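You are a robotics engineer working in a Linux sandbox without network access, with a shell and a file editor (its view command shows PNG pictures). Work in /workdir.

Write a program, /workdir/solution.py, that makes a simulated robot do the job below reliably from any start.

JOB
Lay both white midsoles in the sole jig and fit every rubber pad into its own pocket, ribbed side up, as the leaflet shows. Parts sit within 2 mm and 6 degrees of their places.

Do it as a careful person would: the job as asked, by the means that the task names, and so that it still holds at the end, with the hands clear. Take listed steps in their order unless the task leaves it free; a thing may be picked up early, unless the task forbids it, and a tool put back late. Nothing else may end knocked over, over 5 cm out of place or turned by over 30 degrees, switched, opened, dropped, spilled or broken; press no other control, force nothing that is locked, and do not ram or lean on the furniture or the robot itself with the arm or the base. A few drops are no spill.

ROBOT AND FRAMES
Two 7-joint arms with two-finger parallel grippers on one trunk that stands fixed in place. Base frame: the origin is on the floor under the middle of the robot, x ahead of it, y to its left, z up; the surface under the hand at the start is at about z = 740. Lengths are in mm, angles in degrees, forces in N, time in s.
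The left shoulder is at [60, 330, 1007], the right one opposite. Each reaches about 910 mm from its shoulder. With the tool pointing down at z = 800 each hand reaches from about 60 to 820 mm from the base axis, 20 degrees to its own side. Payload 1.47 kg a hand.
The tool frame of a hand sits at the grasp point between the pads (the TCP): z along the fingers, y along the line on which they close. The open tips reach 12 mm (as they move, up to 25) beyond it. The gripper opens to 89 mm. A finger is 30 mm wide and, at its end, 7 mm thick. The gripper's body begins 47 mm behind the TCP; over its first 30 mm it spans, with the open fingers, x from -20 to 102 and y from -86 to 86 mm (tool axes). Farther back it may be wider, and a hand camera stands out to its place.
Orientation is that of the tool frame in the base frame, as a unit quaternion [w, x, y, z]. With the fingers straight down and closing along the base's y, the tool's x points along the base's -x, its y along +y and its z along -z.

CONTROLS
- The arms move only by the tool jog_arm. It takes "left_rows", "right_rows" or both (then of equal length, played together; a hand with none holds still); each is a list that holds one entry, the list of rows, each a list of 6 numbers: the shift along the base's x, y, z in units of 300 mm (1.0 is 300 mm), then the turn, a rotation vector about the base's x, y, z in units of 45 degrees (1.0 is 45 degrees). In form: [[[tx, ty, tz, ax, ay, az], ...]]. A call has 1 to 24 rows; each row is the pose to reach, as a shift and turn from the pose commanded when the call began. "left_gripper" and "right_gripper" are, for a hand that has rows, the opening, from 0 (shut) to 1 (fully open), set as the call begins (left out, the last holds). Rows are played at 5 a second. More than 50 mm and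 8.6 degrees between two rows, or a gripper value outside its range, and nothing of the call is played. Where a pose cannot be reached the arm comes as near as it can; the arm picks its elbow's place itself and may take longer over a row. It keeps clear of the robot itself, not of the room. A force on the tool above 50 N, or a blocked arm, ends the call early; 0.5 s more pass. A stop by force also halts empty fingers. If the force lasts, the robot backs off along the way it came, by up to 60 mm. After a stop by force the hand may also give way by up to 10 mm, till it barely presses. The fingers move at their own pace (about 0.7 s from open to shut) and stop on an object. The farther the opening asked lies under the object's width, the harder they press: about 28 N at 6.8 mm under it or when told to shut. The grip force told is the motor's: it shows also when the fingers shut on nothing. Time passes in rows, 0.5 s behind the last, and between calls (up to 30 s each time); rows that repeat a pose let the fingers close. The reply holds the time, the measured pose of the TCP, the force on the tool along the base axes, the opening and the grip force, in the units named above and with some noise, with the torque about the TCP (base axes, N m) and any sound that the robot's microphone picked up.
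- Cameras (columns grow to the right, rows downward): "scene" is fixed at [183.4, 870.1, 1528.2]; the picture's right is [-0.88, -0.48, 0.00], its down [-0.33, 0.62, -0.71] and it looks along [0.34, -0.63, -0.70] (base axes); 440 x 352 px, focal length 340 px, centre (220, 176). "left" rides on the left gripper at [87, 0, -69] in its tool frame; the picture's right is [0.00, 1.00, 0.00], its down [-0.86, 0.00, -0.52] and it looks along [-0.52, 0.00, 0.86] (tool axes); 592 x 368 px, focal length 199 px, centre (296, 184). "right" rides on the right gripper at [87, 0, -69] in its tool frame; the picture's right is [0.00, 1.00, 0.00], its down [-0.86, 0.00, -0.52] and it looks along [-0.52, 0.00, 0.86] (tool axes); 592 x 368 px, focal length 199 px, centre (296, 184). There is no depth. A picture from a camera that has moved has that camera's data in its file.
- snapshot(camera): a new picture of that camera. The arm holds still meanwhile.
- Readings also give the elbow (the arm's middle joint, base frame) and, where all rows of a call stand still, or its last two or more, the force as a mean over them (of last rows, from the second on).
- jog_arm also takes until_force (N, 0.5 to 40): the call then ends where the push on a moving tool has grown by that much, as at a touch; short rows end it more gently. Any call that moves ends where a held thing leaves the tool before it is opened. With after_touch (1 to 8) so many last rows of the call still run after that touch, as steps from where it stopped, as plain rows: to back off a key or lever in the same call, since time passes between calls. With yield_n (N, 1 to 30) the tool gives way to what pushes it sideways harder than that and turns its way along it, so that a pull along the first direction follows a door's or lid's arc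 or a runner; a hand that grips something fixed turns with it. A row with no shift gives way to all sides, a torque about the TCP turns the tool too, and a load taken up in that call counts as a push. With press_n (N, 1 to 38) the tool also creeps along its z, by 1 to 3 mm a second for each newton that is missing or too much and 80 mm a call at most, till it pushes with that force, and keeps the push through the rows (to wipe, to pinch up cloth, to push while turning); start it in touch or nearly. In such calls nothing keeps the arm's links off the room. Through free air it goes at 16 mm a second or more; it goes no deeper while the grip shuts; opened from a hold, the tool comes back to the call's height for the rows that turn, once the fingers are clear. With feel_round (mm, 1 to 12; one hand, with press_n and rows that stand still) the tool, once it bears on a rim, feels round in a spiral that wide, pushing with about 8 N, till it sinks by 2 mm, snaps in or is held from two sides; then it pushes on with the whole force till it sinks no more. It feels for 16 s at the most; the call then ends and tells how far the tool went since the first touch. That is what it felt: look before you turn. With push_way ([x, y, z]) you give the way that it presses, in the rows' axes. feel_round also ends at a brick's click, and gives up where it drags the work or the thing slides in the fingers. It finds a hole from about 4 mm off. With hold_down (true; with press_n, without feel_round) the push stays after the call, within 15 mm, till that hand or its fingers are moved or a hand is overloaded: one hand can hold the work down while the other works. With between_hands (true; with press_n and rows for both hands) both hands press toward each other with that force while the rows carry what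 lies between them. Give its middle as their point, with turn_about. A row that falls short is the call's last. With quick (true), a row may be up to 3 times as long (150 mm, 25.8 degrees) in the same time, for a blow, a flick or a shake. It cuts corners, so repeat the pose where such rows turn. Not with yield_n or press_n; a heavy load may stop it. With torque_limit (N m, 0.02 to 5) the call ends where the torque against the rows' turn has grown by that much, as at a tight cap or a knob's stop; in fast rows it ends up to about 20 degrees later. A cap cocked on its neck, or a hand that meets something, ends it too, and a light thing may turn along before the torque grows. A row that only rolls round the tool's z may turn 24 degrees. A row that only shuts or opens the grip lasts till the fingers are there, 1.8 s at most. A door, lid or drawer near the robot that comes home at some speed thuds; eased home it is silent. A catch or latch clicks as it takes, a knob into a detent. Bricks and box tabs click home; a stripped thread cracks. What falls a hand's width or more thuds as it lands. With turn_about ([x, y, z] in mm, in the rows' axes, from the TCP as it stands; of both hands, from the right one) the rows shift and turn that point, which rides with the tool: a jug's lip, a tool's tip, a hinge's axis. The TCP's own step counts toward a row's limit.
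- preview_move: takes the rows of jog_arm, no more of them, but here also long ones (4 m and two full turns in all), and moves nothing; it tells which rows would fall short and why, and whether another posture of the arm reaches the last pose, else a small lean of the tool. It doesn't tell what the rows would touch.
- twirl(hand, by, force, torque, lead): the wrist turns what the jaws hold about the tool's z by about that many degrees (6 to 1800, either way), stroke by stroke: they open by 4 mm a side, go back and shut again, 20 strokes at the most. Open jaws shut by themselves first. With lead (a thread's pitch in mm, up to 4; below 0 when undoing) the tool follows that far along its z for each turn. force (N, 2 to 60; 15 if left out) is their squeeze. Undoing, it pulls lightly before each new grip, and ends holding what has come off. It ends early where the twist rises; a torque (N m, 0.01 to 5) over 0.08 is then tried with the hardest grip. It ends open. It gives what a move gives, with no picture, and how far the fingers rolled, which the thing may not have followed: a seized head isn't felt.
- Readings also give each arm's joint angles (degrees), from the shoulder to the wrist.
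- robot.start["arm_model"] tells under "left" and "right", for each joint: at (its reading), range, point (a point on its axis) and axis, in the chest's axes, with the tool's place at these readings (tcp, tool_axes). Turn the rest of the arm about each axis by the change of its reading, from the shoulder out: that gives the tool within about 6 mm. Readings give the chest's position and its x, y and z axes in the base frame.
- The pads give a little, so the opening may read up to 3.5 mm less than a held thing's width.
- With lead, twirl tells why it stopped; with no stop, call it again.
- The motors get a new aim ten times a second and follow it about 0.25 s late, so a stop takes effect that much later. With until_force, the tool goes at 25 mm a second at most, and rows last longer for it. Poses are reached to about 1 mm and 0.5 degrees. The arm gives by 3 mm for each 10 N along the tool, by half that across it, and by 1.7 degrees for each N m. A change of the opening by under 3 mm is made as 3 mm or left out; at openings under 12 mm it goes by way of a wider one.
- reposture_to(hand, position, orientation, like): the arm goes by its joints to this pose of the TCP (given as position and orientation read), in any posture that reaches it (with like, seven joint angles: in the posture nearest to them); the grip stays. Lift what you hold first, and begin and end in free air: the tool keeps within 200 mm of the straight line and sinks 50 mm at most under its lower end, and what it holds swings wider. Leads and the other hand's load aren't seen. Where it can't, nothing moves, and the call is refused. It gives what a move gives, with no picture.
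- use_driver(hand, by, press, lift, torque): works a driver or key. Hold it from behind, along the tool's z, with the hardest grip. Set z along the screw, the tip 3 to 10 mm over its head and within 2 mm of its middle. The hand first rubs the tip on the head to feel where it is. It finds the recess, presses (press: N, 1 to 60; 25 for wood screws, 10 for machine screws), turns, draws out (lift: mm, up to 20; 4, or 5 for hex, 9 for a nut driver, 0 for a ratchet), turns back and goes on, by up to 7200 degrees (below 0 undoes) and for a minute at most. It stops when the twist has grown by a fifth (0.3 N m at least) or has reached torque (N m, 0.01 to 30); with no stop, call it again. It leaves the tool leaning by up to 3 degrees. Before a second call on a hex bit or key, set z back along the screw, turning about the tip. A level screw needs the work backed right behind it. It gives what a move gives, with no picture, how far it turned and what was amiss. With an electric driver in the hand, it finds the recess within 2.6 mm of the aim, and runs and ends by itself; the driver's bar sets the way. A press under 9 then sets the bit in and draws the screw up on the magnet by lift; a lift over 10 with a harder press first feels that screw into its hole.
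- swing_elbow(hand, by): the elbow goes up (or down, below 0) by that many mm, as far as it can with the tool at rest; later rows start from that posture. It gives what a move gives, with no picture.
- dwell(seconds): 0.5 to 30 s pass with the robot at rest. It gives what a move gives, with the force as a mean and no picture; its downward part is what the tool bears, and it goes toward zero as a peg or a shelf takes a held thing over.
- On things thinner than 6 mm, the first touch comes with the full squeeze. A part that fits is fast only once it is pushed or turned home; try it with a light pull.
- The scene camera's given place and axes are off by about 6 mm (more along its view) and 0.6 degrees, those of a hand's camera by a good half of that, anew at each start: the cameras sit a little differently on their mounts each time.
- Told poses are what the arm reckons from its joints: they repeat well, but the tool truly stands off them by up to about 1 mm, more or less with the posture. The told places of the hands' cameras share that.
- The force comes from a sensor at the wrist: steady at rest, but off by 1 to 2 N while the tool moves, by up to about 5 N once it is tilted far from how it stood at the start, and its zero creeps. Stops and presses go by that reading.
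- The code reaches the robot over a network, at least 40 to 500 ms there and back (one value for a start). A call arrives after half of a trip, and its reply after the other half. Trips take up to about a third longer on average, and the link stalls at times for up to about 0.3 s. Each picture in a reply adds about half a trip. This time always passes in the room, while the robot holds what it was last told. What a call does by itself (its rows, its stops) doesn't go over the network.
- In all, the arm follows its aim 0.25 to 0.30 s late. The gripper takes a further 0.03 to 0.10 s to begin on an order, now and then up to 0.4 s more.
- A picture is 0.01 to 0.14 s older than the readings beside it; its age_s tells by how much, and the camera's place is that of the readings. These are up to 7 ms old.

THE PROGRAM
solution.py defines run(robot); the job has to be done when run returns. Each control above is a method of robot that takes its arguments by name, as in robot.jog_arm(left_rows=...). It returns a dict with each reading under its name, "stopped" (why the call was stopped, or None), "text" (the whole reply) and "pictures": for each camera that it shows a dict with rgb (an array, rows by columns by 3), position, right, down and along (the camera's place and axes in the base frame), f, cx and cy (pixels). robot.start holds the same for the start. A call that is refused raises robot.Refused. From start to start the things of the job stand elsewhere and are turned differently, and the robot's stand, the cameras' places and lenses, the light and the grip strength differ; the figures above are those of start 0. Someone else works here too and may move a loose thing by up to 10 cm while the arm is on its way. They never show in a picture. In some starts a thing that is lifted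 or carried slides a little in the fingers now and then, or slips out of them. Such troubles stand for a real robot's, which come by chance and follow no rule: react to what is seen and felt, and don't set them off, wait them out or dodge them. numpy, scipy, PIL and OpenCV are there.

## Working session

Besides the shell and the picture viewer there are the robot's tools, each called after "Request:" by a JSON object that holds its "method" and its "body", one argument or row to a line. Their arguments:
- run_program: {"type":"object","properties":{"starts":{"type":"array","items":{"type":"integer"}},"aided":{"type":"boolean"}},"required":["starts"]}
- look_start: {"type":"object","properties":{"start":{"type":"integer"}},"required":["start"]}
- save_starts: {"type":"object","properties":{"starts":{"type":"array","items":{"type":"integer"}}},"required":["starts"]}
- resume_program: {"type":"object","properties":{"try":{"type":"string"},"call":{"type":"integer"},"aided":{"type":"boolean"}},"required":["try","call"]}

Start 0 reads:
t: 0.0
left_position: [420.4, 193.6, 1087.4]
left_orientation: [0.0, 0.0, 1.0, 0.0]
left_wrist_force: [0.0, 0.0, 0.0]
left_wrist_torque: [0.0, 0.0, 0.0]
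left_gripper_width: 88.9
left_gripper_force: 0.2
left_joint angles: [63.8, -22.8, -34.4, 115.1, -12.8, 84.1, -147.2]
left_elbow: [53.9, 408.9, 1294.0]
right_position: [431.4, -168.1, 1028.8]
right_orientation: [0.0, 0.001, 1.0, 0.001]
right_wrist_force: [0.0, 0.0, 0.0]
right_wrist_torque: [0.0, 0.0, 0.0]
right_gripper_width: 88.9
right_gripper_force: 0.1
right_joint angles: [82.6, -23.8, -50.0, 120.8, -18.6, 75.8, -140.1]
right_elbow: [87.8, -421.9, 1288.9]
chest position: [-0.1, -0.2, 1006.9]
chest axes: [[1.0, -0.0002, 0.0], [0.0002, 1.0, 0.0], [0.0, 0.0, 1.0]]
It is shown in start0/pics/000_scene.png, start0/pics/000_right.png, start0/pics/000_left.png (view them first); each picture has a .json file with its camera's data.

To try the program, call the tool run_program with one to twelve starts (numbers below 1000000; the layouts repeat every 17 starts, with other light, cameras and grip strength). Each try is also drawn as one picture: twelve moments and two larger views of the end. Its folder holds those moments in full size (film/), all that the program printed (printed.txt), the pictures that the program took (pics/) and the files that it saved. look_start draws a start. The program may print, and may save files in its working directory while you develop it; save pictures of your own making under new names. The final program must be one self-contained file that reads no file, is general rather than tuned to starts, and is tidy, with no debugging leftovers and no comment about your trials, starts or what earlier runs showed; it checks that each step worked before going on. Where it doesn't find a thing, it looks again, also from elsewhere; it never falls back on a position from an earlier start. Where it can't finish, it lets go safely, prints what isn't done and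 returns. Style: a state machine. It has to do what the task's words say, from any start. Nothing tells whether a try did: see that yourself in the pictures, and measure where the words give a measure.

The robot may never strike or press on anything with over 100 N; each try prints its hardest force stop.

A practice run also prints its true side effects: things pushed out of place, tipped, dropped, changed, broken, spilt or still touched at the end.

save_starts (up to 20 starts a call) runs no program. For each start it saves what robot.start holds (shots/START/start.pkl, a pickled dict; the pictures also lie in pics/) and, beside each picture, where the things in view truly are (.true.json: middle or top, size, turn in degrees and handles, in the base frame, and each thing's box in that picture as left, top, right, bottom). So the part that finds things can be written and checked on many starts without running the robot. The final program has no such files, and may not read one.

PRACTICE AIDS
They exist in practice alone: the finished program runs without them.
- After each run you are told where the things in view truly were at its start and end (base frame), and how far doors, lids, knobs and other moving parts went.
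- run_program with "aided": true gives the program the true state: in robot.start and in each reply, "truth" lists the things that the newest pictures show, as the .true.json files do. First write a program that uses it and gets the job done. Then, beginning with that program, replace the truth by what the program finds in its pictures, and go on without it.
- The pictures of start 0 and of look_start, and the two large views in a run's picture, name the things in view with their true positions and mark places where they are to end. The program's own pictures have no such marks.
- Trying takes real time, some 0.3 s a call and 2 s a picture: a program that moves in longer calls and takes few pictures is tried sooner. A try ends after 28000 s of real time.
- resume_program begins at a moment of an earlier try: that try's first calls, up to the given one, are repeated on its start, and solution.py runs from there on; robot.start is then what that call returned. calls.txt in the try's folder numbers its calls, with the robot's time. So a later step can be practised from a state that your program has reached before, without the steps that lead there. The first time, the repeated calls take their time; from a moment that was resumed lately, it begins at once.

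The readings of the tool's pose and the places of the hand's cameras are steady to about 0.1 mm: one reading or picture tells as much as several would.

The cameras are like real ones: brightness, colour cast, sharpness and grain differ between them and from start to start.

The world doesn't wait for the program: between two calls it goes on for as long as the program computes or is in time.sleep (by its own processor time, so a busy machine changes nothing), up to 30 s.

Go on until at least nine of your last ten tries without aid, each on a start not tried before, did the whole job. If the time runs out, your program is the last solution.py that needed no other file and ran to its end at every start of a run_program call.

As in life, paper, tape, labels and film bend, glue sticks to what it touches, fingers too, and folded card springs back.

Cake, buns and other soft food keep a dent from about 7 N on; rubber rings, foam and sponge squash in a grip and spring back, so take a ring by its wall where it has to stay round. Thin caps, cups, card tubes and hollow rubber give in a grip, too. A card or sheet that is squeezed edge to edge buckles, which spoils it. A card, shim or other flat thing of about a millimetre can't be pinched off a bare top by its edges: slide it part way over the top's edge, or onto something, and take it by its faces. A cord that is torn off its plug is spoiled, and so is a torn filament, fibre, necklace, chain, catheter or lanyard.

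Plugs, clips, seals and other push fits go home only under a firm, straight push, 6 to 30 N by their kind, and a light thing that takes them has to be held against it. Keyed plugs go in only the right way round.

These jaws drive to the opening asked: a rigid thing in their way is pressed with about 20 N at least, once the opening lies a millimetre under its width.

```bash
cd /workdir; ls -laR . | head -50; cat start0/pics/*.json; nproc; python3 -V; pip list 2>/dev/null | head -50
```

```text
.:
total 16
drwxr-xr-x  4 agent agent 4096 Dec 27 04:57 .
drwxr-xr-x 22 root  root  4096 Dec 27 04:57 ..
drwxr-xr-x  2 agent agent 4096 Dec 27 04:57 pics
drwxr-xr-x  3 agent agent 4096 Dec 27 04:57 start0

./pics:
total 8
drwxr-xr-x 2 agent agent 4096 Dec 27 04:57 .
drwxr-xr-x 4 agent agent 4096 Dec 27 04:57 ..

./start0:
total 12
drwxr-xr-x 3 agent agent 4096 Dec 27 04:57 .
drwxr-xr-x 4 agent agent 4096 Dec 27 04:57 ..
drwxr-xr-x 2 agent agent 4096 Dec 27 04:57 pics

./start0/pics:
total 808
drwxr-xr-x 2 agent agent   4096 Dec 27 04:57 .
drwxr-xr-x 3 agent agent   4096 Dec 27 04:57 ..
-rw-r--r-- 1 agent agent    192 Jan  1  1970 000_left.json
-rw-r--r-- 1 agent agent 277069 Jan  1  1970 000_left.png
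-rw-r--r-- 1 agent agent    194 Jan  1  1970 000_right.json
-rw-r--r-- 1 agent agent 306337 Jan  1  1970 000_right.png
-rw-r--r-- 1 agent agent    197 Jan  1  1970 000_scene.json
-rw-r--r-- 1 agent agent 220144 Jan  1  1970 000_scene.png
{"position": [333.6, 192.7, 1156.3], "right": [0.0002, 1.0, 0.0011], "down": [0.8552, -0.0007, 0.5182], "along": [0.5182, 0.0008, -0.8552], "f": 199.0, "cx": 296.0, "cy": 184.0, "age_s": 0.04}{"position": [345.0, -167.5, 1099.1], "right": [0.0022, 1.0, 0.0016], "down": [0.8557, -0.0026, 0.5175], "along": [0.5175, 0.0002, -0.8557], "f": 199.0, "cx": 296.0, "cy": 184.0, "age_s": 0.042}{"position": [183.4, 870.1, 1528.2], "right": [-0.8798, -0.4753, 0.0], "down": [-0.3327, 0.6158, -0.7142], "along": [0.3395, -0.6284, -0.6999], "f": 340.4, "cx": 220.0, "cy": 176.0, "age_s": 0.121}2
Python 3.13.15
```

View /workdir/start0/pics/000_scene.png

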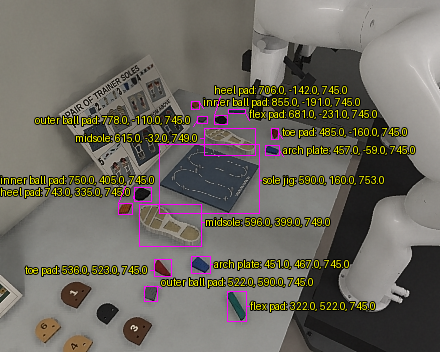

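View /workdir/start0/pics/000_right.png

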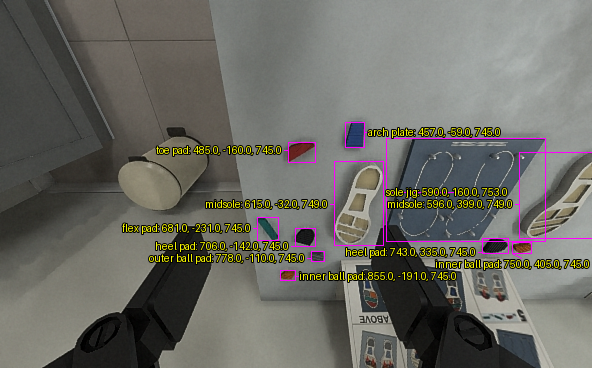

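View /workdir/start0/pics/000_left.png

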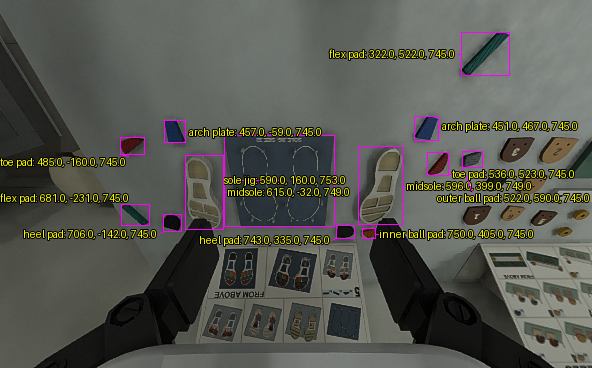

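Request:
{"method": "save_starts", "body": {
  "starts": [0,1,2,3,4,5,6,7,8,9,10,11,12,13,14,15,16]
}}

```text
shots/0: start.pkl, pics/000_scene.true.json, pics/000_right.true.json, pics/000_left.true.json
shots/1: start.pkl, pics/000_scene.true.json, pics/000_right.true.json, pics/000_left.true.json
shots/2: start.pkl, pics/000_scene.true.json, pics/000_right.true.json, pics/000_left.true.json
shots/3: start.pkl, pics/000_scene.true.json, pics/000_right.true.json, pics/000_left.true.json
shots/4: start.pkl, pics/000_scene.true.json, pics/000_right.true.json, pics/000_left.true.json
shots/5: start.pkl, pics/000_scene.true.json, pics/000_right.true.json, pics/000_left.true.json
shots/6: start.pkl, pics/000_scene.true.json, pics/000_right.true.json, pics/000_left.true.json
shots/7: start.pkl, pics/000_scene.true.json, pics/000_right.true.json, pics/000_left.true.json
shots/8: start.pkl, pics/000_scene.true.json, pics/000_right.true.json, pics/000_left.true.json
shots/9: start.pkl, pics/000_scene.true.json, pics/000_right.true.json, pics/000_left.true.json
shots/10: start.pkl, pics/000_scene.true.json, pics/000_right.true.json, pics/000_left.true.json
shots/11: start.pkl, pics/000_scene.true.json, pics/000_right.true.json, pics/000_left.true.json
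shots/12: start.pkl, pics/000_scene.true.json, pics/000_right.true.json, pics/000_left.true.json
shots/13: start.pkl, pics/000_scene.true.json, pics/000_right.true.json, pics/000_left.true.json
shots/14: start.pkl, pics/000_scene.true.json, pics/000_right.true.json, pics/000_left.true.json
shots/15: start.pkl, pics/000_scene.true.json, pics/000_right.true.json, pics/000_left.true.json
shots/16: start.pkl, pics/000_scene.true.json, pics/000_right.true.json, pics/000_left.true.json
```

Request:
{"method": "look_start", "body": {
  "start": 1
}}

```text
t: 0.0
left_position: [437.4, 152.0, 1053.5]
left_orientation: [0.0, 0.0, 1.0, 0.0]
left_wrist_force: [0.0, 0.0, 0.0]
left_wrist_torque: [0.0, 0.0, 0.0]
left_gripper_width: 88.9
left_gripper_force: 0.1
left_joint angles: [40.3, -12.5, -13.4, 115.5, -3.0, 76.6, -152.2]
left_elbow: [57.9, 348.0, 1304.1]
right_position: [409.6, -215.7, 1084.0]
right_orientation: [0.001, 0.0, 1.0, -0.001]
right_wrist_force: [0.0, 0.0, 0.0]
right_wrist_torque: [0.0, 0.0, 0.0]
right_gripper_width: 88.9
right_gripper_force: 0.0
right_joint angles: [78.6, -33.7, -44.2, 117.8, -22.9, 87.9, -139.5]
right_elbow: [70.0, -466.1, 1272.1]
chest position: [-0.2, 0.1, 1007.1]
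chest axes: [[1.0, -0.0002, 0.0], [0.0002, 1.0, 0.0], [0.0, 0.0, 1.0]]
pictures: runs/002_start1/pics/000_scene.png, runs/002_start1/pics/000_right.png, runs/002_start1/pics/000_left.png
```

```bash
cd /workdir; ls -R shots/0; cat shots/0/pics/000_left.true.json; echo; python3 -c "
import pickle
s=pickle.load(open('shots/0/start.pkl','rb'))
for k,v in s.items():
    if k=='pictures':
        for c,p in v.items(): print(c,{a:(b.shape if hasattr(b,'shape') else b) for a,b in p.items()})
    else: print(k,':',v)
"; python3 -c "import numpy,scipy,cv2,PIL;print(numpy.__version__,scipy.__version__,cv2.__version__,PIL.__version__)"; python3 -c "import matplotlib"; free -g
```

```text
shots/0:
pics
start.pkl

shots/0/pics:
000_left.json
000_left.png
000_left.true.json
000_right.json
000_right.png
000_right.true.json
000_scene.json
000_scene.png
000_scene.true.json
{"time_s": 0.0, "things": [{"name": "sole jig", "centre": [590.0, 160.0, 753.0], "size": [230.0, 250.0, 26.0], "yaw": -90.0, "tilt": 0, "foot_top_z": [740.0, 766.0], "box": [224, 135, 334, 226]}, {"name": "midsole", "centre": [596.0, 399.0, 749.0], "size": [80.0, 210.0, 18.0], "yaw": -91.0, "tilt": 0, "foot_top_z": [740.0, 758.0], "box": [358, 146, 402, 224]}, {"name": "heel pad", "centre": [743.0, 335.0, 745.0], "size": [43.0, 46.0, 10.0], "yaw": 177.0, "tilt": 0, "foot_top_z": [740.0, 750.0], "box": [336, 225, 354, 238]}, {"name": "arch plate", "centre": [451.0, 467.0, 745.0], "size": [31.0, 44.0, 10.0], "yaw": -98.0, "tilt": 0, "foot_top_z": [740.0, 750.0], "box": [414, 116, 438, 140]}, {"name": "inner ball pad", "centre": [855.0, -191.0, 745.0], "size": [33.0, 35.0, 10.0], "yaw": -113.0, "tilt": 0, "foot_top_z": [740.0, 750.0]}, {"name": "outer ball pad", "centre": [522.0, 590.0, 745.0], "size": [31.0, 34.0, 10.0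], "yaw": 97.0, "tilt": 0, "foot_top_z": [740.0, 750.0], "box": [462, 151, 482, 167]}, {"name": "flex pad", "centre": [681.0, -231.0, 745.0], "size": [68.0, 32.0, 10.0], "yaw": 11.0, "tilt": 0, "foot_top_z": [740.0, 750.0], "box": [121, 204, 149, 225]}, {"name": "toe pad", "centre": [536.0, 523.0, 745.0], "size": [55.0, 31.0, 10.0], "yaw": -37.0, "tilt": 0, "foot_top_z": [740.0, 750.0], "box": [427, 152, 448, 175]}, {"name": "midsole", "centre": [615.0, -32.0, 749.0], "size": [80.0, 210.0, 18.0], "yaw": -97.0, "tilt": 0, "foot_top_z": [740.0, 758.0], "box": [185, 155, 223, 229]}, {"name": "heel pad", "centre": [706.0, -142.0, 745.0], "size": [43.0, 46.0, 10.0], "yaw": -112.0, "tilt": 0, "foot_top_z": [740.0, 750.0], "box": [163, 214, 181, 231]}, {"name": "arch plate", "centre": [457.0, -59.0, 745.0], "size": [31.0, 44.0, 10.0], "yaw": -91.0, "tilt": 0, "foot_top_z": [740.0, 750.0], "box": [164, 120, 185, 142]}, {"name": "inner ball pad", "centre": [750.0, 405.0, 745.0], "size": [33.0, 35.0, 10.0], "yaw": 122.0, "tilt": 0, "foot_top_z": [740.0, 750.0], "box": [362, 228, 375, 238]}, {"name": "outer ball pad", "centre": [778.0, -110.0, 745.0], "size": [31.0, 34.0, 10.0], "yaw": 101.0, "tilt": 0, "foot_top_z": [740.0, 750.0]}, {"name": "flex pad", "centre": [322.0, 522.0, 745.0], "size": [68.0, 32.0, 10.0], "yaw": 160.0, "tilt": 0, "foot_top_z": [740.0, 750.0], "box": [461, 32, 509, 75]}, {"name": "toe pad", "centre": [485.0, -160.0, 745.0], "size": [55.0, 31.0, 10.0], "yaw": 137.0, "tilt": 0, "foot_top_z": [740.0, 750.0], "box": [120, 137, 144, 154]}]}
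stopped : None
text : t: 0.0
left_position: [420.4, 193.6, 1087.4]
left_orientation: [0.0, 0.0, 1.0, 0.0]
left_wrist_force: [0.0, 0.0, 0.0]
left_wrist_torque: [0.0, 0.0, 0.0]
left_gripper_width: 88.9
left_gripper_force: 0.2
left_joint angles: [63.8, -22.8, -34.4, 115.1, -12.8, 84.1, -147.2]
left_elbow: [53.9, 408.9, 1294.0]
right_position: [431.4, -168.1, 1028.8]
right_orientation: [0.0, 0.001, 1.0, 0.001]
right_wrist_force: [0.0, 0.0, 0.0]
right_wrist_torque: [0.0, 0.0, 0.0]
right_gripper_width: 88.9
right_gripper_force: 0.1
right_joint angles: [82.6, -23.8, -50.0, 120.8, -18.6, 75.8, -140.1]
right_elbow: [87.8, -421.9, 1288.9]
chest position: [-0.1, -0.2, 1006.9]
chest axes: [[1.0, -0.0002, 0.0], [0.0002, 1.0, 0.0], [0.0, 0.0, 1.0]]
t : 0.0
left_position : [420.4, 193.6, 1087.4]
left_orientation : [0.0, 0.0, 1.0, 0.0]
left_wrist_force : [0.0, 0.0, 0.0]
left_wrist_torque : [0.0, 0.0, 0.0]
left_gripper_width : 88.9
left_gripper_force : 0.2
left_joint angles : [63.8, -22.8, -34.4, 115.1, -12.8, 84.1, -147.2]
left_elbow : [53.9, 408.9, 1294.0]
right_position : [431.4, -168.1, 1028.8]
right_orientation : [0.0, 0.001, 1.0, 0.001]
right_wrist_force : [0.0, 0.0, 0.0]
right_wrist_torque : [0.0, 0.0, 0.0]
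right_gripper_width : 88.9
right_gripper_force : 0.1
right_joint angles : [82.6, -23.8, -50.0, 120.8, -18.6, 75.8, -140.1]
right_elbow : [87.8, -421.9, 1288.9]
chest position : [-0.1, -0.2, 1006.9]
chest axes : [[1.0, -0.0002, 0.0], [0.0002, 1.0, 0.0], [0.0, 0.0, 1.0]]
scene {'position': (3,), 'right': (3,), 'down': (3,), 'along': (3,), 'f': 340.4, 'cx': 220.0, 'cy': 176.0, 'age_s': 0.121, 'rgb': (352, 440, 3)}
right {'position': (3,), 'right': (3,), 'down': (3,), 'along': (3,), 'f': 199.0, 'cx': 296.0, 'cy': 184.0, 'age_s': 0.042, 'rgb': (368, 592, 3)}
left {'position': (3,), 'right': (3,), 'down': (3,), 'along': (3,), 'f': 199.0, 'cx': 296.0, 'cy': 184.0, 'age_s': 0.04, 'rgb': (368, 592, 3)}
arm_model : {'left': {'at': [63.76, -22.79, -34.42, 115.13, -12.77, 84.11, -147.19], 'range': [[-175.0, 175.0], [-116.0, 118.0], [-175.0, 175.0], [-3.0, 181.0], [-175.0, 175.0], [-95.0, 178.0], [-175.0, 175.0]], 'point': [[60.0, 330.0, 0.0], [60.0, 330.0, 0.0], [9.8, 431.8, 270.1], [54.1, 409.1, 286.9], [356.2, 234.7, 327.1], [356.2, 234.7, 327.1], [420.2, 193.6, 230.1]], 'axis': [[0.0, 0.0, -1.0], [0.8969, 0.4421, 0.0], [0.1712, -0.3474, -0.922], [0.5094, 0.8322, -0.2189], [-0.8362, 0.5388, 0.1023], [0.5417, 0.8406, 0.001], [-0.0008, -0.0007, 1.0]], 'slides': [False, False, False, False, False, False, False], 'tcp': [420.3, 193.7, 80.3], 'tool_axes': [[-1.0, -0.0001, -0.0008], [-0.0001, 1.0, 0.0007], [0.0008, 0.0007, -1.0]]}, 'right': {'at': [82.57, -23.84, -50.03, 120.83, -18.57, 75.75, -140.09], 'range': [[-175.0, 175.0], [-116.0, 118.0], [-175.0, 175.0], [-3.0, 181.0], [-175.0, 175.0], [-95.0, 178.0], [-175.0, 175.0]], 'point': [[60.0, -330.0, 0.0], [60.0, -330.0, 0.0], [44.7, -447.4, 268.0], [88.6, -422.0, 281.6], [373.3, -217.0, 268.6], [373.3, -217.0, 268.6], [431.7, -168.2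, 171.7]], 'axis': [[0.0, 0.0, 1.0], [-0.9916, 0.1293, 0.0], [-0.0523, -0.4008, 0.9147], [-0.5463, 0.7782, 0.3098], [0.7446, 0.6206, -0.2458], [-0.64, 0.7684, 0.0011], [-0.0005, 0.0011, -1.0]], 'slides': [False, False, False, False, False, False, False], 'tcp': [431.6, -168.1, 21.9], 'tool_axes': [[-1.0, 0.0021, 0.0005], [0.0021, 1.0, 0.0011], [-0.0005, 0.0011, -1.0]]}}
2.3.5 1.16.1 4.12.0 12.3.0
               total        used        free      shared  buff/cache   available
Mem:               3           0           3           0           0           3
Swap:              0           0           0Traceback (most recent call last):
  File "<string>", line 1, in <module>
    import matplotlib
ModuleNotFoundError: No module named 'matplotlib'
```

View /workdir/runs/002_start1/pics/000_left.png

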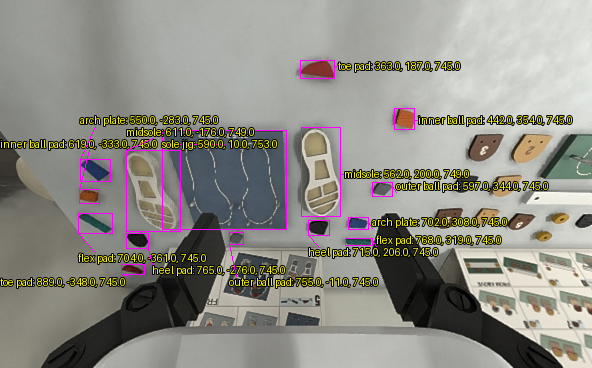

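```bash
cd /workdir; cat > tab.py <<'E'
import json,sys
for s in range(17):
    seen={}
    for c in ['scene','left','right']:
        for t in json.load(open(f'shots/{s}/pics/000_{c}.true.json'))['things']:
            seen[(t['name'],tuple(t['centre']))]=t
    print('start',s,len(seen))
    for k in sorted(seen):
        t=seen[k]; print('   ',t['name'],t['centre'],t['size'],t['yaw'],t['tilt'],t['foot_top_z'], {a:b for a,b in t.items() if a not in('name','centre','size','yaw','tilt','foot_top_z','box')} or '')
E
python3 tab.py
python3 -c "
from PIL import Image
W=Image.new('RGB',(440*4,352*3))
for i in range(12):
    W.paste(Image.open(f'shots/{i}/pics/000_scene.png'),((i%4)*440,(i//4)*352))
W.save('m1.png')
W=Image.new('RGB',(592*3,368*3))
for i in range(9):
    W.paste(Image.open(f'shots/{i}/pics/000_left.png'),((i%3)*592,(i//3)*368))
W.save('m2.png')
"
```

```text
start 0 15
    arch plate [451.0, 467.0, 745.0] [31.0, 44.0, 10.0] -98.0 0 [740.0, 750.0] 
    arch plate [457.0, -59.0, 745.0] [31.0, 44.0, 10.0] -91.0 0 [740.0, 750.0] 
    flex pad [322.0, 522.0, 745.0] [68.0, 32.0, 10.0] 160.0 0 [740.0, 750.0] 
    flex pad [681.0, -231.0, 745.0] [68.0, 32.0, 10.0] 11.0 0 [740.0, 750.0] 
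    heel pad [706.0, -142.0, 745.0] [43.0, 46.0, 10.0] -112.0 0 [740.0, 750.0] 
    heel pad [743.0, 335.0, 745.0] [43.0, 46.0, 10.0] 177.0 0 [740.0, 750.0] 
    inner ball pad [750.0, 405.0, 745.0] [33.0, 35.0, 10.0] 122.0 0 [740.0, 750.0] 
    inner ball pad [855.0, -191.0, 745.0] [33.0, 35.0, 10.0] -113.0 0 [740.0, 750.0] 
    midsole [596.0, 399.0, 749.0] [80.0, 210.0, 18.0] -91.0 0 [740.0, 758.0] 
    midsole [615.0, -32.0, 749.0] [80.0, 210.0, 18.0] -97.0 0 [740.0, 758.0] 
    outer ball pad [522.0, 590.0, 745.0] [31.0, 34.0, 10.0] 97.0 0 [740.0, 750.0] 
    outer ball pad [778.0, -110.0, 745.0] [31.0, 34.0, 10.0] 101.0 0 [740.0, 750.0] 
    sole jig [590.0, 160.0, 753.0] [230.0, 250.0, 26.0] -90.0 0 [740.0, 766.0] 
    toe pad [485.0, -160.0, 745.0] [55.0, 31.0, 10.0] 137.0 0 [740.0, 750.0] 
    toe pad [536.0, 523.0, 745.0] [55.0, 31.0, 10.0] -37.0 0 [740.0, 750.0] 
start 1 15
    arch plate [550.0, -283.0, 745.0] [31.0, 44.0, 10.0] -58.0 0 [740.0, 750.0] 
    arch plate [702.0, 308.0, 745.0] [31.0, 44.0, 10.0] 170.0 0 [740.0, 750.0] 
    flex pad [704.0, -361.0, 745.0] [68.0, 32.0, 10.0] 23.0 0 [740.0, 750.0] 
    flex pad [768.0, 319.0, 745.0] [68.0, 32.0, 10.0] -79.0 0 [740.0, 750.0] 
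    heel pad [715.0, 206.0, 745.0] [43.0, 46.0, 10.0] -13.0 0 [740.0, 750.0] 
    heel pad [765.0, -276.0, 745.0] [43.0, 46.0, 10.0] 96.0 0 [740.0, 750.0] 
    inner ball pad [442.0, 354.0, 745.0] [33.0, 35.0, 10.0] -91.0 0 [740.0, 750.0] 
    inner ball pad [619.0, -333.0, 745.0] [33.0, 35.0, 10.0] -120.0 0 [740.0, 750.0] 
    midsole [562.0, 200.0, 749.0] [80.0, 210.0, 18.0] -79.0 0 [740.0, 758.0] 
    midsole [611.0, -176.0, 749.0] [80.0, 210.0, 18.0] -95.0 0 [740.0, 758.0] 
    outer ball pad [597.0, 344.0, 745.0] [31.0, 34.0, 10.0] 62.0 0 [740.0, 750.0] 
    outer ball pad [755.0, -11.0, 745.0] [31.0, 34.0, 10.0] 160.0 0 [740.0, 750.0] 
    sole jig [590.0, 10.0, 753.0] [230.0, 250.0, 26.0] -90.0 0 [740.0, 766.0] 
    toe pad [363.0, 187.0, 745.0] [55.0, 31.0, 10.0] 69.0 0 [740.0, 750.0] 
    toe pad [889.0, -348.0, 745.0] [55.0, 31.0, 10.0] 83.0 0 [740.0, 750.0] 
start 2 16
    arch plate [522.0, 514.0, 745.0] [31.0, 44.0, 10.0] -96.0 0 [740.0, 750.0] 
    arch plate [635.0, -132.0, 745.0] [31.0, 44.0, 10.0] -57.0 0 [740.0, 750.0] 
    flex pad [327.0, 282.0, 745.0] [68.0, 32.0, 10.0] 147.0 0 [740.0, 750.0] 
    flex pad [563.0, -281.0, 745.0] [68.0, 32.0, 10.0] -7.0 0 [740.0, 750.0] 
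    heel pad [409.0, -247.0, 745.0] [43.0, 46.0, 10.0] -34.0 0 [740.0, 750.0] 
    heel pad [636.0, 399.0, 745.0] [43.0, 46.0, 10.0] 22.0 0 [740.0, 750.0] 
    inner ball pad [380.0, 127.0, 745.0] [33.0, 35.0, 10.0] 28.0 0 [740.0, 750.0] 
    inner ball pad [750.0, 424.0, 745.0] [33.0, 35.0, 10.0] 42.0 0 [740.0, 750.0] 
    leaflet [885.0, 123.0, 873.0] [420.0, 193.0, 265.0] -89.0 0 [740.0, 1005.0] 
    midsole [478.0, -93.0, 749.0] [80.0, 210.0, 18.0] -89.0 0 [740.0, 758.0] 
    midsole [590.0, 302.0, 749.0] [80.0, 210.0, 18.0] -93.0 0 [740.0, 758.0] 
    outer ball pad [743.0, 338.0, 745.0] [31.0, 34.0, 10.0] -128.0 0 [740.0, 750.0] 
    outer ball pad [757.0, -161.0, 745.0] [31.0, 34.0, 10.0] 38.0 0 [740.0, 750.0] 
    sole jig [590.0, 110.0, 753.0] [230.0, 250.0, 26.0] -90.0 0 [740.0, 766.0] 
    toe pad [600.0, 543.0, 745.0] [55.0, 31.0, 10.0] 37.0 0 [740.0, 750.0] 
    toe pad [893.0, -174.0, 745.0] [55.0, 31.0, 10.0] -143.0 0 [740.0, 750.0] 
start 3 15
    arch plate [489.0, 475.0, 745.0] [31.0, 44.0, 10.0] 17.0 0 [740.0, 750.0] 
    arch plate [494.0, -136.0, 745.0] [31.0, 44.0, 10.0] -95.0 0 [740.0, 750.0] 
    flex pad [710.0, -132.0, 745.0] [68.0, 32.0, 10.0] 2.0 0 [740.0, 750.0] 
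    flex pad [785.0, 516.0, 745.0] [68.0, 32.0, 10.0] 152.0 0 [740.0, 750.0] 
    heel pad [595.0, 474.0, 745.0] [43.0, 46.0, 10.0] 156.0 0 [740.0, 750.0] 
    heel pad [713.0, -208.0, 745.0] [43.0, 46.0, 10.0] -59.0 0 [740.0, 750.0] 
    inner ball pad [448.0, 589.0, 745.0] [33.0, 35.0, 10.0] -67.0 0 [740.0, 750.0] 
    inner ball pad [812.0, -92.0, 745.0] [33.0, 35.0, 10.0] 128.0 0 [740.0, 750.0] 
    midsole [497.0, -30.0, 749.0] [80.0, 210.0, 18.0] -86.0 0 [740.0, 758.0] 
    midsole [608.0, 340.0, 749.0] [80.0, 210.0, 18.0] -94.0 0 [740.0, 758.0] 
    outer ball pad [355.0, 389.0, 745.0] [31.0, 34.0, 10.0] 25.0 0 [740.0, 750.0] 
    outer ball pad [425.0, -147.0, 745.0] [31.0, 34.0, 10.0] 134.0 0 [740.0, 750.0] 
    sole jig [590.0, 160.0, 753.0] [230.0, 250.0, 26.0] -90.0 0 [740.0, 766.0] 
    toe pad [608.0, -170.0, 745.0] [55.0, 31.0, 10.0] -93.0 0 [740.0, 750.0] 
    toe pad [613.0, 601.0, 745.0] [55.0, 31.0, 10.0] 69.0 0 [740.0, 750.0] 
start 4 16
    arch plate [424.0, -281.0, 745.0] [31.0, 44.0, 10.0] -92.0 0 [740.0, 750.0] 
    arch plate [679.0, 314.0, 745.0] [31.0, 44.0, 10.0] -136.0 0 [740.0, 750.0] 
    flex pad [406.0, 314.0, 745.0] [68.0, 32.0, 10.0] -173.0 0 [740.0, 750.0] 
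    flex pad [634.0, -396.0, 745.0] [68.0, 32.0, 10.0] -2.0 0 [740.0, 750.0] 
    heel lift [500.0, 478.0, 743.0] [53.0, 56.0, 7.0] -88.0 0 [740.0, 747.0] 
    heel pad [770.0, -425.0, 745.0] [43.0, 46.0, 10.0] 113.0 0 [740.0, 750.0] 
    heel pad [822.0, 382.0, 745.0] [43.0, 46.0, 10.0] 14.0 0 [740.0, 750.0] 
    inner ball pad [584.0, -337.0, 745.0] [33.0, 35.0, 10.0] 23.0 0 [740.0, 750.0] 
    inner ball pad [793.0, 248.0, 745.0] [33.0, 35.0, 10.0] -32.0 0 [740.0, 750.0] 
    midsole [590.0, -224.0, 749.0] [80.0, 210.0, 18.0] -94.0 0 [740.0, 758.0] 
    midsole [594.0, 197.0, 749.0] [80.0, 210.0, 18.0] -99.0 0 [740.0, 758.0] 
    outer ball pad [343.0, -134.0, 745.0] [31.0, 34.0, 10.0] -150.0 0 [740.0, 750.0] 
    outer ball pad [379.0, 161.0, 745.0] [31.0, 34.0, 10.0] 44.0 0 [740.0, 750.0] 
    sole jig [590.0, -40.0, 753.0] [230.0, 250.0, 26.0] -90.0 0 [740.0, 766.0] 
    toe pad [466.0, -385.0, 745.0] [55.0, 31.0, 10.0] 139.0 0 [740.0, 750.0] 
    toe pad [599.0, 372.0, 745.0] [55.0, 31.0, 10.0] 131.0 0 [740.0, 750.0] 
start 5 15
    arch plate [513.0, -364.0, 745.0] [31.0, 44.0, 10.0] -83.0 0 [740.0, 750.0] 
    arch plate [767.0, 377.0, 745.0] [31.0, 44.0, 10.0] -23.0 0 [740.0, 750.0] 
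    flex pad [413.0, 417.0, 745.0] [68.0, 32.0, 10.0] -155.0 0 [740.0, 750.0] 
    flex pad [671.0, -429.0, 745.0] [68.0, 32.0, 10.0] 7.0 0 [740.0, 750.0] 
    heel pad [654.0, 263.0, 745.0] [43.0, 46.0, 10.0] -177.0 0 [740.0, 750.0] 
    heel pad [873.0, -390.0, 745.0] [43.0, 46.0, 10.0] -79.0 0 [740.0, 750.0] 
    inner ball pad [410.0, -355.0, 745.0] [33.0, 35.0, 10.0] -144.0 0 [740.0, 750.0] 
    inner ball pad [676.0, 155.0, 745.0] [33.0, 35.0, 10.0] 133.0 0 [740.0, 750.0] 
    midsole [528.0, 178.0, 749.0] [80.0, 210.0, 18.0] -92.0 0 [740.0, 758.0] 
    midsole [549.0, -226.0, 749.0] [80.0, 210.0, 18.0] -95.0 0 [740.0, 758.0] 
    outer ball pad [685.0, 385.0, 745.0] [31.0, 34.0, 10.0] 69.0 0 [740.0, 750.0] 
    outer ball pad [819.0, -301.0, 745.0] [31.0, 34.0, 10.0] 123.0 0 [740.0, 750.0] 
    sole jig [590.0, -40.0, 753.0] [230.0, 250.0, 26.0] -90.0 0 [740.0, 766.0] 
    toe pad [421.0, 334.0, 745.0] [55.0, 31.0, 10.0] 19.0 0 [740.0, 750.0] 
    toe pad [605.0, -326.0, 745.0] [55.0, 31.0, 10.0] -55.0 0 [740.0, 750.0] 
start 6 15
    arch plate [441.0, -114.0, 745.0] [31.0, 44.0, 10.0] -95.0 0 [740.0, 750.0] 
    arch plate [765.0, 412.0, 745.0] [31.0, 44.0, 10.0] 151.0 0 [740.0, 750.0] 
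    flex pad [588.0, -188.0, 745.0] [68.0, 32.0, 10.0] 29.0 0 [740.0, 750.0] 
    flex pad [850.0, 396.0, 745.0] [68.0, 32.0, 10.0] 159.0 0 [740.0, 750.0] 
    heel pad [663.0, 436.0, 745.0] [43.0, 46.0, 10.0] 84.0 0 [740.0, 750.0] 
    heel pad [796.0, -215.0, 745.0] [43.0, 46.0, 10.0] 32.0 0 [740.0, 750.0] 
    inner ball pad [506.0, 452.0, 745.0] [33.0, 35.0, 10.0] 42.0 0 [740.0, 750.0] 
    inner ball pad [564.0, -261.0, 745.0] [33.0, 35.0, 10.0] -18.0 0 [740.0, 750.0] 
    midsole [324.0, 331.0, 749.0] [80.0, 210.0, 18.0] -9.0 0 [740.0, 758.0] 
    midsole [602.0, -86.0, 749.0] [80.0, 210.0, 18.0] -97.0 0 [740.0, 758.0] 
    outer ball pad [317.0, -93.0, 745.0] [31.0, 34.0, 10.0] -103.0 0 [740.0, 750.0] 
    outer ball pad [663.0, 321.0, 745.0] [31.0, 34.0, 10.0] -79.0 0 [740.0, 750.0] 
    sole jig [627.0, 130.0, 753.0] [230.0, 250.0, 26.0] -174.0 0 [740.0, 766.0] 
    toe pad [432.0, 109.0, 745.0] [55.0, 31.0, 10.0] 64.0 0 [740.0, 750.0] 
    toe pad [678.0, -182.0, 745.0] [55.0, 31.0, 10.0] -34.0 0 [740.0, 750.0] 
start 7 15
    arch plate [540.0, 433.0, 745.0] [31.0, 44.0, 10.0] 6.0 0 [740.0, 750.0] 
    arch plate [574.0, -274.0, 745.0] [31.0, 44.0, 10.0] -107.0 0 [740.0, 750.0] 
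    flex pad [393.0, 236.0, 745.0] [68.0, 32.0, 10.0] 19.0 0 [740.0, 750.0] 
    flex pad [673.0, -285.0, 745.0] [68.0, 32.0, 10.0] 21.0 0 [740.0, 750.0] 
    heel pad [481.0, -355.0, 745.0] [43.0, 46.0, 10.0] -30.0 0 [740.0, 750.0] 
    heel pad [557.0, 308.0, 745.0] [43.0, 46.0, 10.0] 23.0 0 [740.0, 750.0] 
    inner ball pad [644.0, -366.0, 745.0] [33.0, 35.0, 10.0] -82.0 0 [740.0, 750.0] 
    inner ball pad [729.0, 445.0, 745.0] [33.0, 35.0, 10.0] 170.0 0 [740.0, 750.0] 
    midsole [620.0, -185.0, 749.0] [80.0, 210.0, 18.0] -91.0 0 [740.0, 758.0] 
    midsole [636.0, 193.0, 749.0] [80.0, 210.0, 18.0] -94.0 0 [740.0, 758.0] 
    outer ball pad [809.0, -257.0, 745.0] [31.0, 34.0, 10.0] -174.0 0 [740.0, 750.0] 
    outer ball pad [829.0, 296.0, 745.0] [31.0, 34.0, 10.0] 141.0 0 [740.0, 750.0] 
    sole jig [590.0, 10.0, 753.0] [230.0, 250.0, 26.0] -90.0 0 [740.0, 766.0] 
    toe pad [306.0, -129.0, 745.0] [55.0, 31.0, 10.0] 43.0 0 [740.0, 750.0] 
    toe pad [372.0, 66.0, 745.0] [55.0, 31.0, 10.0] 58.0 0 [740.0, 750.0] 
start 8 15
    arch plate [569.0, -252.0, 745.0] [31.0, 44.0, 10.0] -100.0 0 [740.0, 750.0] 
    arch plate [615.0, 458.0, 745.0] [31.0, 44.0, 10.0] 57.0 0 [740.0, 750.0] 
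    flex pad [512.0, 466.0, 745.0] [68.0, 32.0, 10.0] 3.0 0 [740.0, 750.0] 
    flex pad [659.0, -199.0, 745.0] [68.0, 32.0, 10.0] 22.0 0 [740.0, 750.0] 
    heel pad [404.0, -242.0, 745.0] [43.0, 46.0, 10.0] -67.0 0 [740.0, 750.0] 
    heel pad [482.0, 327.0, 745.0] [43.0, 46.0, 10.0] 141.0 0 [740.0, 750.0] 
    inner ball pad [786.0, -211.0, 745.0] [33.0, 35.0, 10.0] -133.0 0 [740.0, 750.0] 
    inner ball pad [831.0, 408.0, 745.0] [33.0, 35.0, 10.0] -22.0 0 [740.0, 750.0] 
    midsole [481.0, -129.0, 749.0] [80.0, 210.0, 18.0] 99.0 0 [740.0, 758.0] 
    midsole [678.0, 253.0, 749.0] [80.0, 210.0, 18.0] -92.0 0 [740.0, 758.0] 
    outer ball pad [650.0, 384.0, 745.0] [31.0, 34.0, 10.0] -93.0 0 [740.0, 750.0] 
    outer ball pad [772.0, -147.0, 745.0] [31.0, 34.0, 10.0] 38.0 0 [740.0, 750.0] 
    sole jig [640.0, 60.0, 753.0] [230.0, 250.0, 26.0] -90.0 0 [740.0, 766.0] 
    toe pad [579.0, 346.0, 745.0] [55.0, 31.0, 10.0] -40.0 0 [740.0, 750.0] 
    toe pad [675.0, -305.0, 745.0] [55.0, 31.0, 10.0] 14.0 0 [740.0, 750.0] 
start 9 15
    arch plate [433.0, -241.0, 745.0] [31.0, 44.0, 10.0] -78.0 0 [740.0, 750.0] 
    arch plate [751.0, 392.0, 745.0] [31.0, 44.0, 10.0] 56.0 0 [740.0, 750.0] 
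    flex pad [381.0, 58.0, 745.0] [68.0, 32.0, 10.0] 136.0 0 [740.0, 750.0] 
    flex pad [537.0, -397.0, 745.0] [68.0, 32.0, 10.0] 38.0 0 [740.0, 750.0] 
    heel pad [382.0, -54.0, 745.0] [43.0, 46.0, 10.0] 137.0 0 [740.0, 750.0] 
    heel pad [920.0, -377.0, 745.0] [43.0, 46.0, 10.0] 115.0 0 [740.0, 750.0] 
    inner ball pad [620.0, -305.0, 745.0] [33.0, 35.0, 10.0] 174.0 0 [740.0, 750.0] 
    inner ball pad [640.0, 267.0, 745.0] [33.0, 35.0, 10.0] -155.0 0 [740.0, 750.0] 
    midsole [500.0, 165.0, 749.0] [80.0, 210.0, 18.0] -89.0 0 [740.0, 758.0] 
    midsole [586.0, -222.0, 749.0] [80.0, 210.0, 18.0] -89.0 0 [740.0, 758.0] 
    outer ball pad [449.0, 308.0, 745.0] [31.0, 34.0, 10.0] 49.0 0 [740.0, 750.0] 
    outer ball pad [801.0, -308.0, 745.0] [31.0, 34.0, 10.0] -163.0 0 [740.0, 750.0] 
    sole jig [590.0, -40.0, 753.0] [230.0, 250.0, 26.0] -90.0 0 [740.0, 766.0] 
    toe pad [407.0, -171.0, 745.0] [55.0, 31.0, 10.0] -64.0 0 [740.0, 750.0] 
    toe pad [522.0, 274.0, 745.0] [55.0, 31.0, 10.0] 104.0 0 [740.0, 750.0] 
start 10 15
    arch plate [470.0, -210.0, 745.0] [31.0, 44.0, 10.0] -73.0 0 [740.0, 750.0] 
    arch plate [798.0, 444.0, 745.0] [31.0, 44.0, 10.0] 53.0 0 [740.0, 750.0] 
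    flex pad [550.0, -326.0, 745.0] [68.0, 32.0, 10.0] 0.0 0 [740.0, 750.0] 
    flex pad [778.0, 335.0, 745.0] [68.0, 32.0, 10.0] 94.0 0 [740.0, 750.0] 
    heel pad [602.0, 455.0, 745.0] [43.0, 46.0, 10.0] -129.0 0 [740.0, 750.0] 
    heel pad [657.0, -227.0, 745.0] [43.0, 46.0, 10.0] 89.0 0 [740.0, 750.0] 
    inner ball pad [693.0, 404.0, 745.0] [33.0, 35.0, 10.0] -129.0 0 [740.0, 750.0] 
    inner ball pad [704.0, -151.0, 745.0] [33.0, 35.0, 10.0] -149.0 0 [740.0, 750.0] 
    midsole [541.0, -128.0, 749.0] [80.0, 210.0, 18.0] -93.0 0 [740.0, 758.0] 
    midsole [617.0, 249.0, 749.0] [80.0, 210.0, 18.0] -100.0 0 [740.0, 758.0] 
    outer ball pad [610.0, 385.0, 745.0] [31.0, 34.0, 10.0] 59.0 0 [740.0, 750.0] 
    outer ball pad [802.0, -205.0, 745.0] [31.0, 34.0, 10.0] -28.0 0 [740.0, 750.0] 
    sole jig [590.0, 60.0, 753.0] [230.0, 250.0, 26.0] -90.0 0 [740.0, 766.0] 
    toe pad [359.0, 426.0, 745.0] [55.0, 31.0, 10.0] 128.0 0 [740.0, 750.0] 
    toe pad [442.0, -317.0, 745.0] [55.0, 31.0, 10.0] 136.0 0 [740.0, 750.0] 
start 11 15
    arch plate [470.0, -331.0, 745.0] [31.0, 44.0, 10.0] -90.0 0 [740.0, 750.0] 
    arch plate [705.0, 132.0, 745.0] [31.0, 44.0, 10.0] -124.0 0 [740.0, 750.0] 
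    flex pad [657.0, -422.0, 745.0] [68.0, 32.0, 10.0] 9.0 0 [740.0, 750.0] 
    flex pad [702.0, 223.0, 745.0] [68.0, 32.0, 10.0] -115.0 0 [740.0, 750.0] 
    heel pad [390.0, 42.0, 745.0] [43.0, 46.0, 10.0] 60.0 0 [740.0, 750.0] 
    heel pad [506.0, -414.0, 745.0] [43.0, 46.0, 10.0] 153.0 0 [740.0, 750.0] 
    inner ball pad [803.0, 237.0, 745.0] [33.0, 35.0, 10.0] 68.0 0 [740.0, 750.0] 
    inner ball pad [901.0, -300.0, 745.0] [33.0, 35.0, 10.0] 122.0 0 [740.0, 750.0] 
    midsole [508.0, -234.0, 749.0] [80.0, 210.0, 18.0] -100.0 0 [740.0, 758.0] 
    midsole [512.0, 182.0, 749.0] [80.0, 210.0, 18.0] -85.0 0 [740.0, 758.0] 
    outer ball pad [408.0, 271.0, 745.0] [31.0, 34.0, 10.0] -10.0 0 [740.0, 750.0] 
    outer ball pad [664.0, -279.0, 745.0] [31.0, 34.0, 10.0] 163.0 0 [740.0, 750.0] 
    sole jig [590.0, -40.0, 753.0] [230.0, 250.0, 26.0] -90.0 0 [740.0, 766.0] 
    toe pad [339.0, -404.0, 745.0] [55.0, 31.0, 10.0] -88.0 0 [740.0, 750.0] 
    toe pad [530.0, 353.0, 745.0] [55.0, 31.0, 10.0] 120.0 0 [740.0, 750.0] 
start 12 16
    arch plate [526.0, -326.0, 745.0] [31.0, 44.0, 10.0] -88.0 0 [740.0, 750.0] 
    arch plate [711.0, 352.0, 745.0] [31.0, 44.0, 10.0] -89.0 0 [740.0, 750.0] 
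    flex pad [391.0, 371.0, 745.0] [68.0, 32.0, 10.0] -55.0 0 [740.0, 750.0] 
    flex pad [638.0, -374.0, 745.0] [68.0, 32.0, 10.0] -18.0 0 [740.0, 750.0] 
    heel pad [395.0, 130.0, 745.0] [43.0, 46.0, 10.0] 96.0 0 [740.0, 750.0] 
    heel pad [728.0, -320.0, 745.0] [43.0, 46.0, 10.0] -109.0 0 [740.0, 750.0] 
    inner ball pad [360.0, -310.0, 745.0] [33.0, 35.0, 10.0] -68.0 0 [740.0, 750.0] 
    inner ball pad [763.0, 281.0, 745.0] [33.0, 35.0, 10.0] -68.0 0 [740.0, 750.0] 
    leaflet [858.0, -6.0, 873.0] [420.0, 193.0, 265.0] -95.0 0 [740.0, 1005.0] 
    midsole [580.0, -173.0, 749.0] [80.0, 210.0, 18.0] -84.0 0 [740.0, 758.0] 
    midsole [604.0, 198.0, 749.0] [80.0, 210.0, 18.0] -82.0 0 [740.0, 758.0] 
    outer ball pad [466.0, 402.0, 745.0] [31.0, 34.0, 10.0] 31.0 0 [740.0, 750.0] 
    outer ball pad [864.0, -382.0, 745.0] [31.0, 34.0, 10.0] -16.0 0 [740.0, 750.0] 
    sole jig [590.0, 10.0, 753.0] [230.0, 250.0, 26.0] -90.0 0 [740.0, 766.0] 
    toe pad [323.0, -185.0, 745.0] [55.0, 31.0, 10.0] 177.0 0 [740.0, 750.0] 
    toe pad [524.0, 309.0, 745.0] [55.0, 31.0, 10.0] -110.0 0 [740.0, 750.0] 
start 13 15
    arch plate [559.0, -268.0, 745.0] [31.0, 44.0, 10.0] -67.0 0 [740.0, 750.0] 
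    arch plate [580.0, 338.0, 745.0] [31.0, 44.0, 10.0] 75.0 0 [740.0, 750.0] 
    flex pad [503.0, 353.0, 745.0] [68.0, 32.0, 10.0] 118.0 0 [740.0, 750.0] 
    flex pad [734.0, -290.0, 745.0] [68.0, 32.0, 10.0] 22.0 0 [740.0, 750.0] 
    heel pad [769.0, 383.0, 745.0] [43.0, 46.0, 10.0] -51.0 0 [740.0, 750.0] 
    heel pad [847.0, -368.0, 745.0] [43.0, 46.0, 10.0] -169.0 0 [740.0, 750.0] 
    inner ball pad [891.0, 371.0, 745.0] [33.0, 35.0, 10.0] -25.0 0 [740.0, 750.0] 
    inner ball pad [903.0, -229.0, 745.0] [33.0, 35.0, 10.0] -131.0 0 [740.0, 750.0] 
    midsole [546.0, 212.0, 749.0] [80.0, 210.0, 18.0] -84.0 0 [740.0, 758.0] 
    midsole [611.0, -184.0, 749.0] [80.0, 210.0, 18.0] -87.0 0 [740.0, 758.0] 
    outer ball pad [437.0, -357.0, 745.0] [31.0, 34.0, 10.0] 147.0 0 [740.0, 750.0] 
    outer ball pad [476.0, 5.0, 745.0] [31.0, 34.0, 10.0] 94.0 0 [740.0, 750.0] 
    sole jig [640.0, 10.0, 753.0] [230.0, 250.0, 26.0] -90.0 0 [740.0, 766.0] 
    toe pad [574.0, -346.0, 745.0] [55.0, 31.0, 10.0] -153.0 0 [740.0, 750.0] 
    toe pad [582.0, 429.0, 745.0] [55.0, 31.0, 10.0] -134.0 0 [740.0, 750.0] 
start 14 15
    arch plate [506.0, -236.0, 745.0] [31.0, 44.0, 10.0] -89.0 0 [740.0, 750.0] 
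    arch plate [878.0, 301.0, 745.0] [31.0, 44.0, 10.0] -31.0 0 [740.0, 750.0] 
    flex pad [570.0, -296.0, 745.0] [68.0, 32.0, 10.0] 11.0 0 [740.0, 750.0] 
    flex pad [872.0, 370.0, 745.0] [68.0, 32.0, 10.0] -20.0 0 [740.0, 750.0] 
    heel pad [461.0, -343.0, 745.0] [43.0, 46.0, 10.0] 93.0 0 [740.0, 750.0] 
    heel pad [571.0, 476.0, 745.0] [43.0, 46.0, 10.0] 179.0 0 [740.0, 750.0] 
    inner ball pad [483.0, 362.0, 745.0] [33.0, 35.0, 10.0] 119.0 0 [740.0, 750.0] 
    inner ball pad [674.0, -223.0, 745.0] [33.0, 35.0, 10.0] -81.0 0 [740.0, 750.0] 
    midsole [599.0, -138.0, 749.0] [80.0, 210.0, 18.0] -93.0 0 [740.0, 758.0] 
    midsole [607.0, 269.0, 749.0] [80.0, 210.0, 18.0] -89.0 0 [740.0, 758.0] 
    outer ball pad [449.0, -160.0, 745.0] [31.0, 34.0, 10.0] -37.0 0 [740.0, 750.0] 
    outer ball pad [582.0, 409.0, 745.0] [31.0, 34.0, 10.0] 29.0 0 [740.0, 750.0] 
    sole jig [590.0, 60.0, 753.0] [230.0, 250.0, 26.0] -90.0 0 [740.0, 766.0] 
    toe pad [321.0, 209.0, 745.0] [55.0, 31.0, 10.0] 101.0 0 [740.0, 750.0] 
    toe pad [329.0, -25.0, 745.0] [55.0, 31.0, 10.0] 131.0 0 [740.0, 750.0] 
start 15 16
    arch plate [342.0, 341.0, 745.0] [31.0, 44.0, 10.0] 69.0 0 [740.0, 750.0] 
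    arch plate [503.0, -228.0, 745.0] [31.0, 44.0, 10.0] -75.0 0 [740.0, 750.0] 
    flex pad [540.0, 438.0, 745.0] [68.0, 32.0, 10.0] 91.0 0 [740.0, 750.0] 
    flex pad [649.0, -315.0, 745.0] [68.0, 32.0, 10.0] 14.0 0 [740.0, 750.0] 
    heel pad [648.0, 354.0, 745.0] [43.0, 46.0, 10.0] 38.0 0 [740.0, 750.0] 
    heel pad [805.0, -278.0, 745.0] [43.0, 46.0, 10.0] -45.0 0 [740.0, 750.0] 
    inner ball pad [599.0, -240.0, 745.0] [33.0, 35.0, 10.0] -62.0 0 [740.0, 750.0] 
    inner ball pad [720.0, 392.0, 745.0] [33.0, 35.0, 10.0] -152.0 0 [740.0, 750.0] 
    leaflet [840.0, 104.0, 873.0] [420.0, 193.0, 265.0] -94.0 0 [740.0, 1005.0] 
    midsole [557.0, 248.0, 749.0] [80.0, 210.0, 18.0] -95.0 0 [740.0, 758.0] 
    midsole [598.0, -136.0, 749.0] [80.0, 210.0, 18.0] -82.0 0 [740.0, 758.0] 
    outer ball pad [459.0, -326.0, 745.0] [31.0, 34.0, 10.0] 24.0 0 [740.0, 750.0] 
    outer ball pad [665.0, 456.0, 745.0] [31.0, 34.0, 10.0] 64.0 0 [740.0, 750.0] 
    sole jig [590.0, 60.0, 753.0] [230.0, 250.0, 26.0] -90.0 0 [740.0, 766.0] 
    toe pad [358.0, -15.0, 745.0] [55.0, 31.0, 10.0] -8.0 0 [740.0, 750.0] 
    toe pad [514.0, 357.0, 745.0] [55.0, 31.0, 10.0] 40.0 0 [740.0, 750.0] 
start 16 15
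    arch plate [392.0, -221.0, 745.0] [31.0, 44.0, 10.0] -115.0 0 [740.0, 750.0] 
    arch plate [481.0, 372.0, 745.0] [31.0, 44.0, 10.0] 122.0 0 [740.0, 750.0] 
    flex pad [379.0, 484.0, 745.0] [68.0, 32.0, 10.0] -146.0 0 [740.0, 750.0] 
    flex pad [500.0, -269.0, 745.0] [68.0, 32.0, 10.0] 41.0 0 [740.0, 750.0] 
    heel pad [387.0, -153.0, 745.0] [43.0, 46.0, 10.0] 69.0 0 [740.0, 750.0] 
    heel pad [588.0, 436.0, 745.0] [43.0, 46.0, 10.0] 133.0 0 [740.0, 750.0] 
    inner ball pad [682.0, -243.0, 745.0] [33.0, 35.0, 10.0] 102.0 0 [740.0, 750.0] 
    inner ball pad [709.0, 389.0, 745.0] [33.0, 35.0, 10.0] 86.0 0 [740.0, 750.0] 
    midsole [580.0, 253.0, 749.0] [80.0, 210.0, 18.0] -92.0 0 [740.0, 758.0] 
    midsole [616.0, -120.0, 749.0] [80.0, 210.0, 18.0] -94.0 0 [740.0, 758.0] 
    outer ball pad [439.0, 268.0, 745.0] [31.0, 34.0, 10.0] 82.0 0 [740.0, 750.0] 
    outer ball pad [756.0, -270.0, 745.0] [31.0, 34.0, 10.0] 23.0 0 [740.0, 750.0] 
    sole jig [590.0, 60.0, 753.0] [230.0, 250.0, 26.0] -90.0 0 [740.0, 766.0] 
    toe pad [810.0, 387.0, 745.0] [55.0, 31.0, 10.0] 11.0 0 [740.0, 750.0] 
    toe pad [843.0, -177.0, 745.0] [55.0, 31.0, 10.0] 172.0 0 [740.0, 750.0] 
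```

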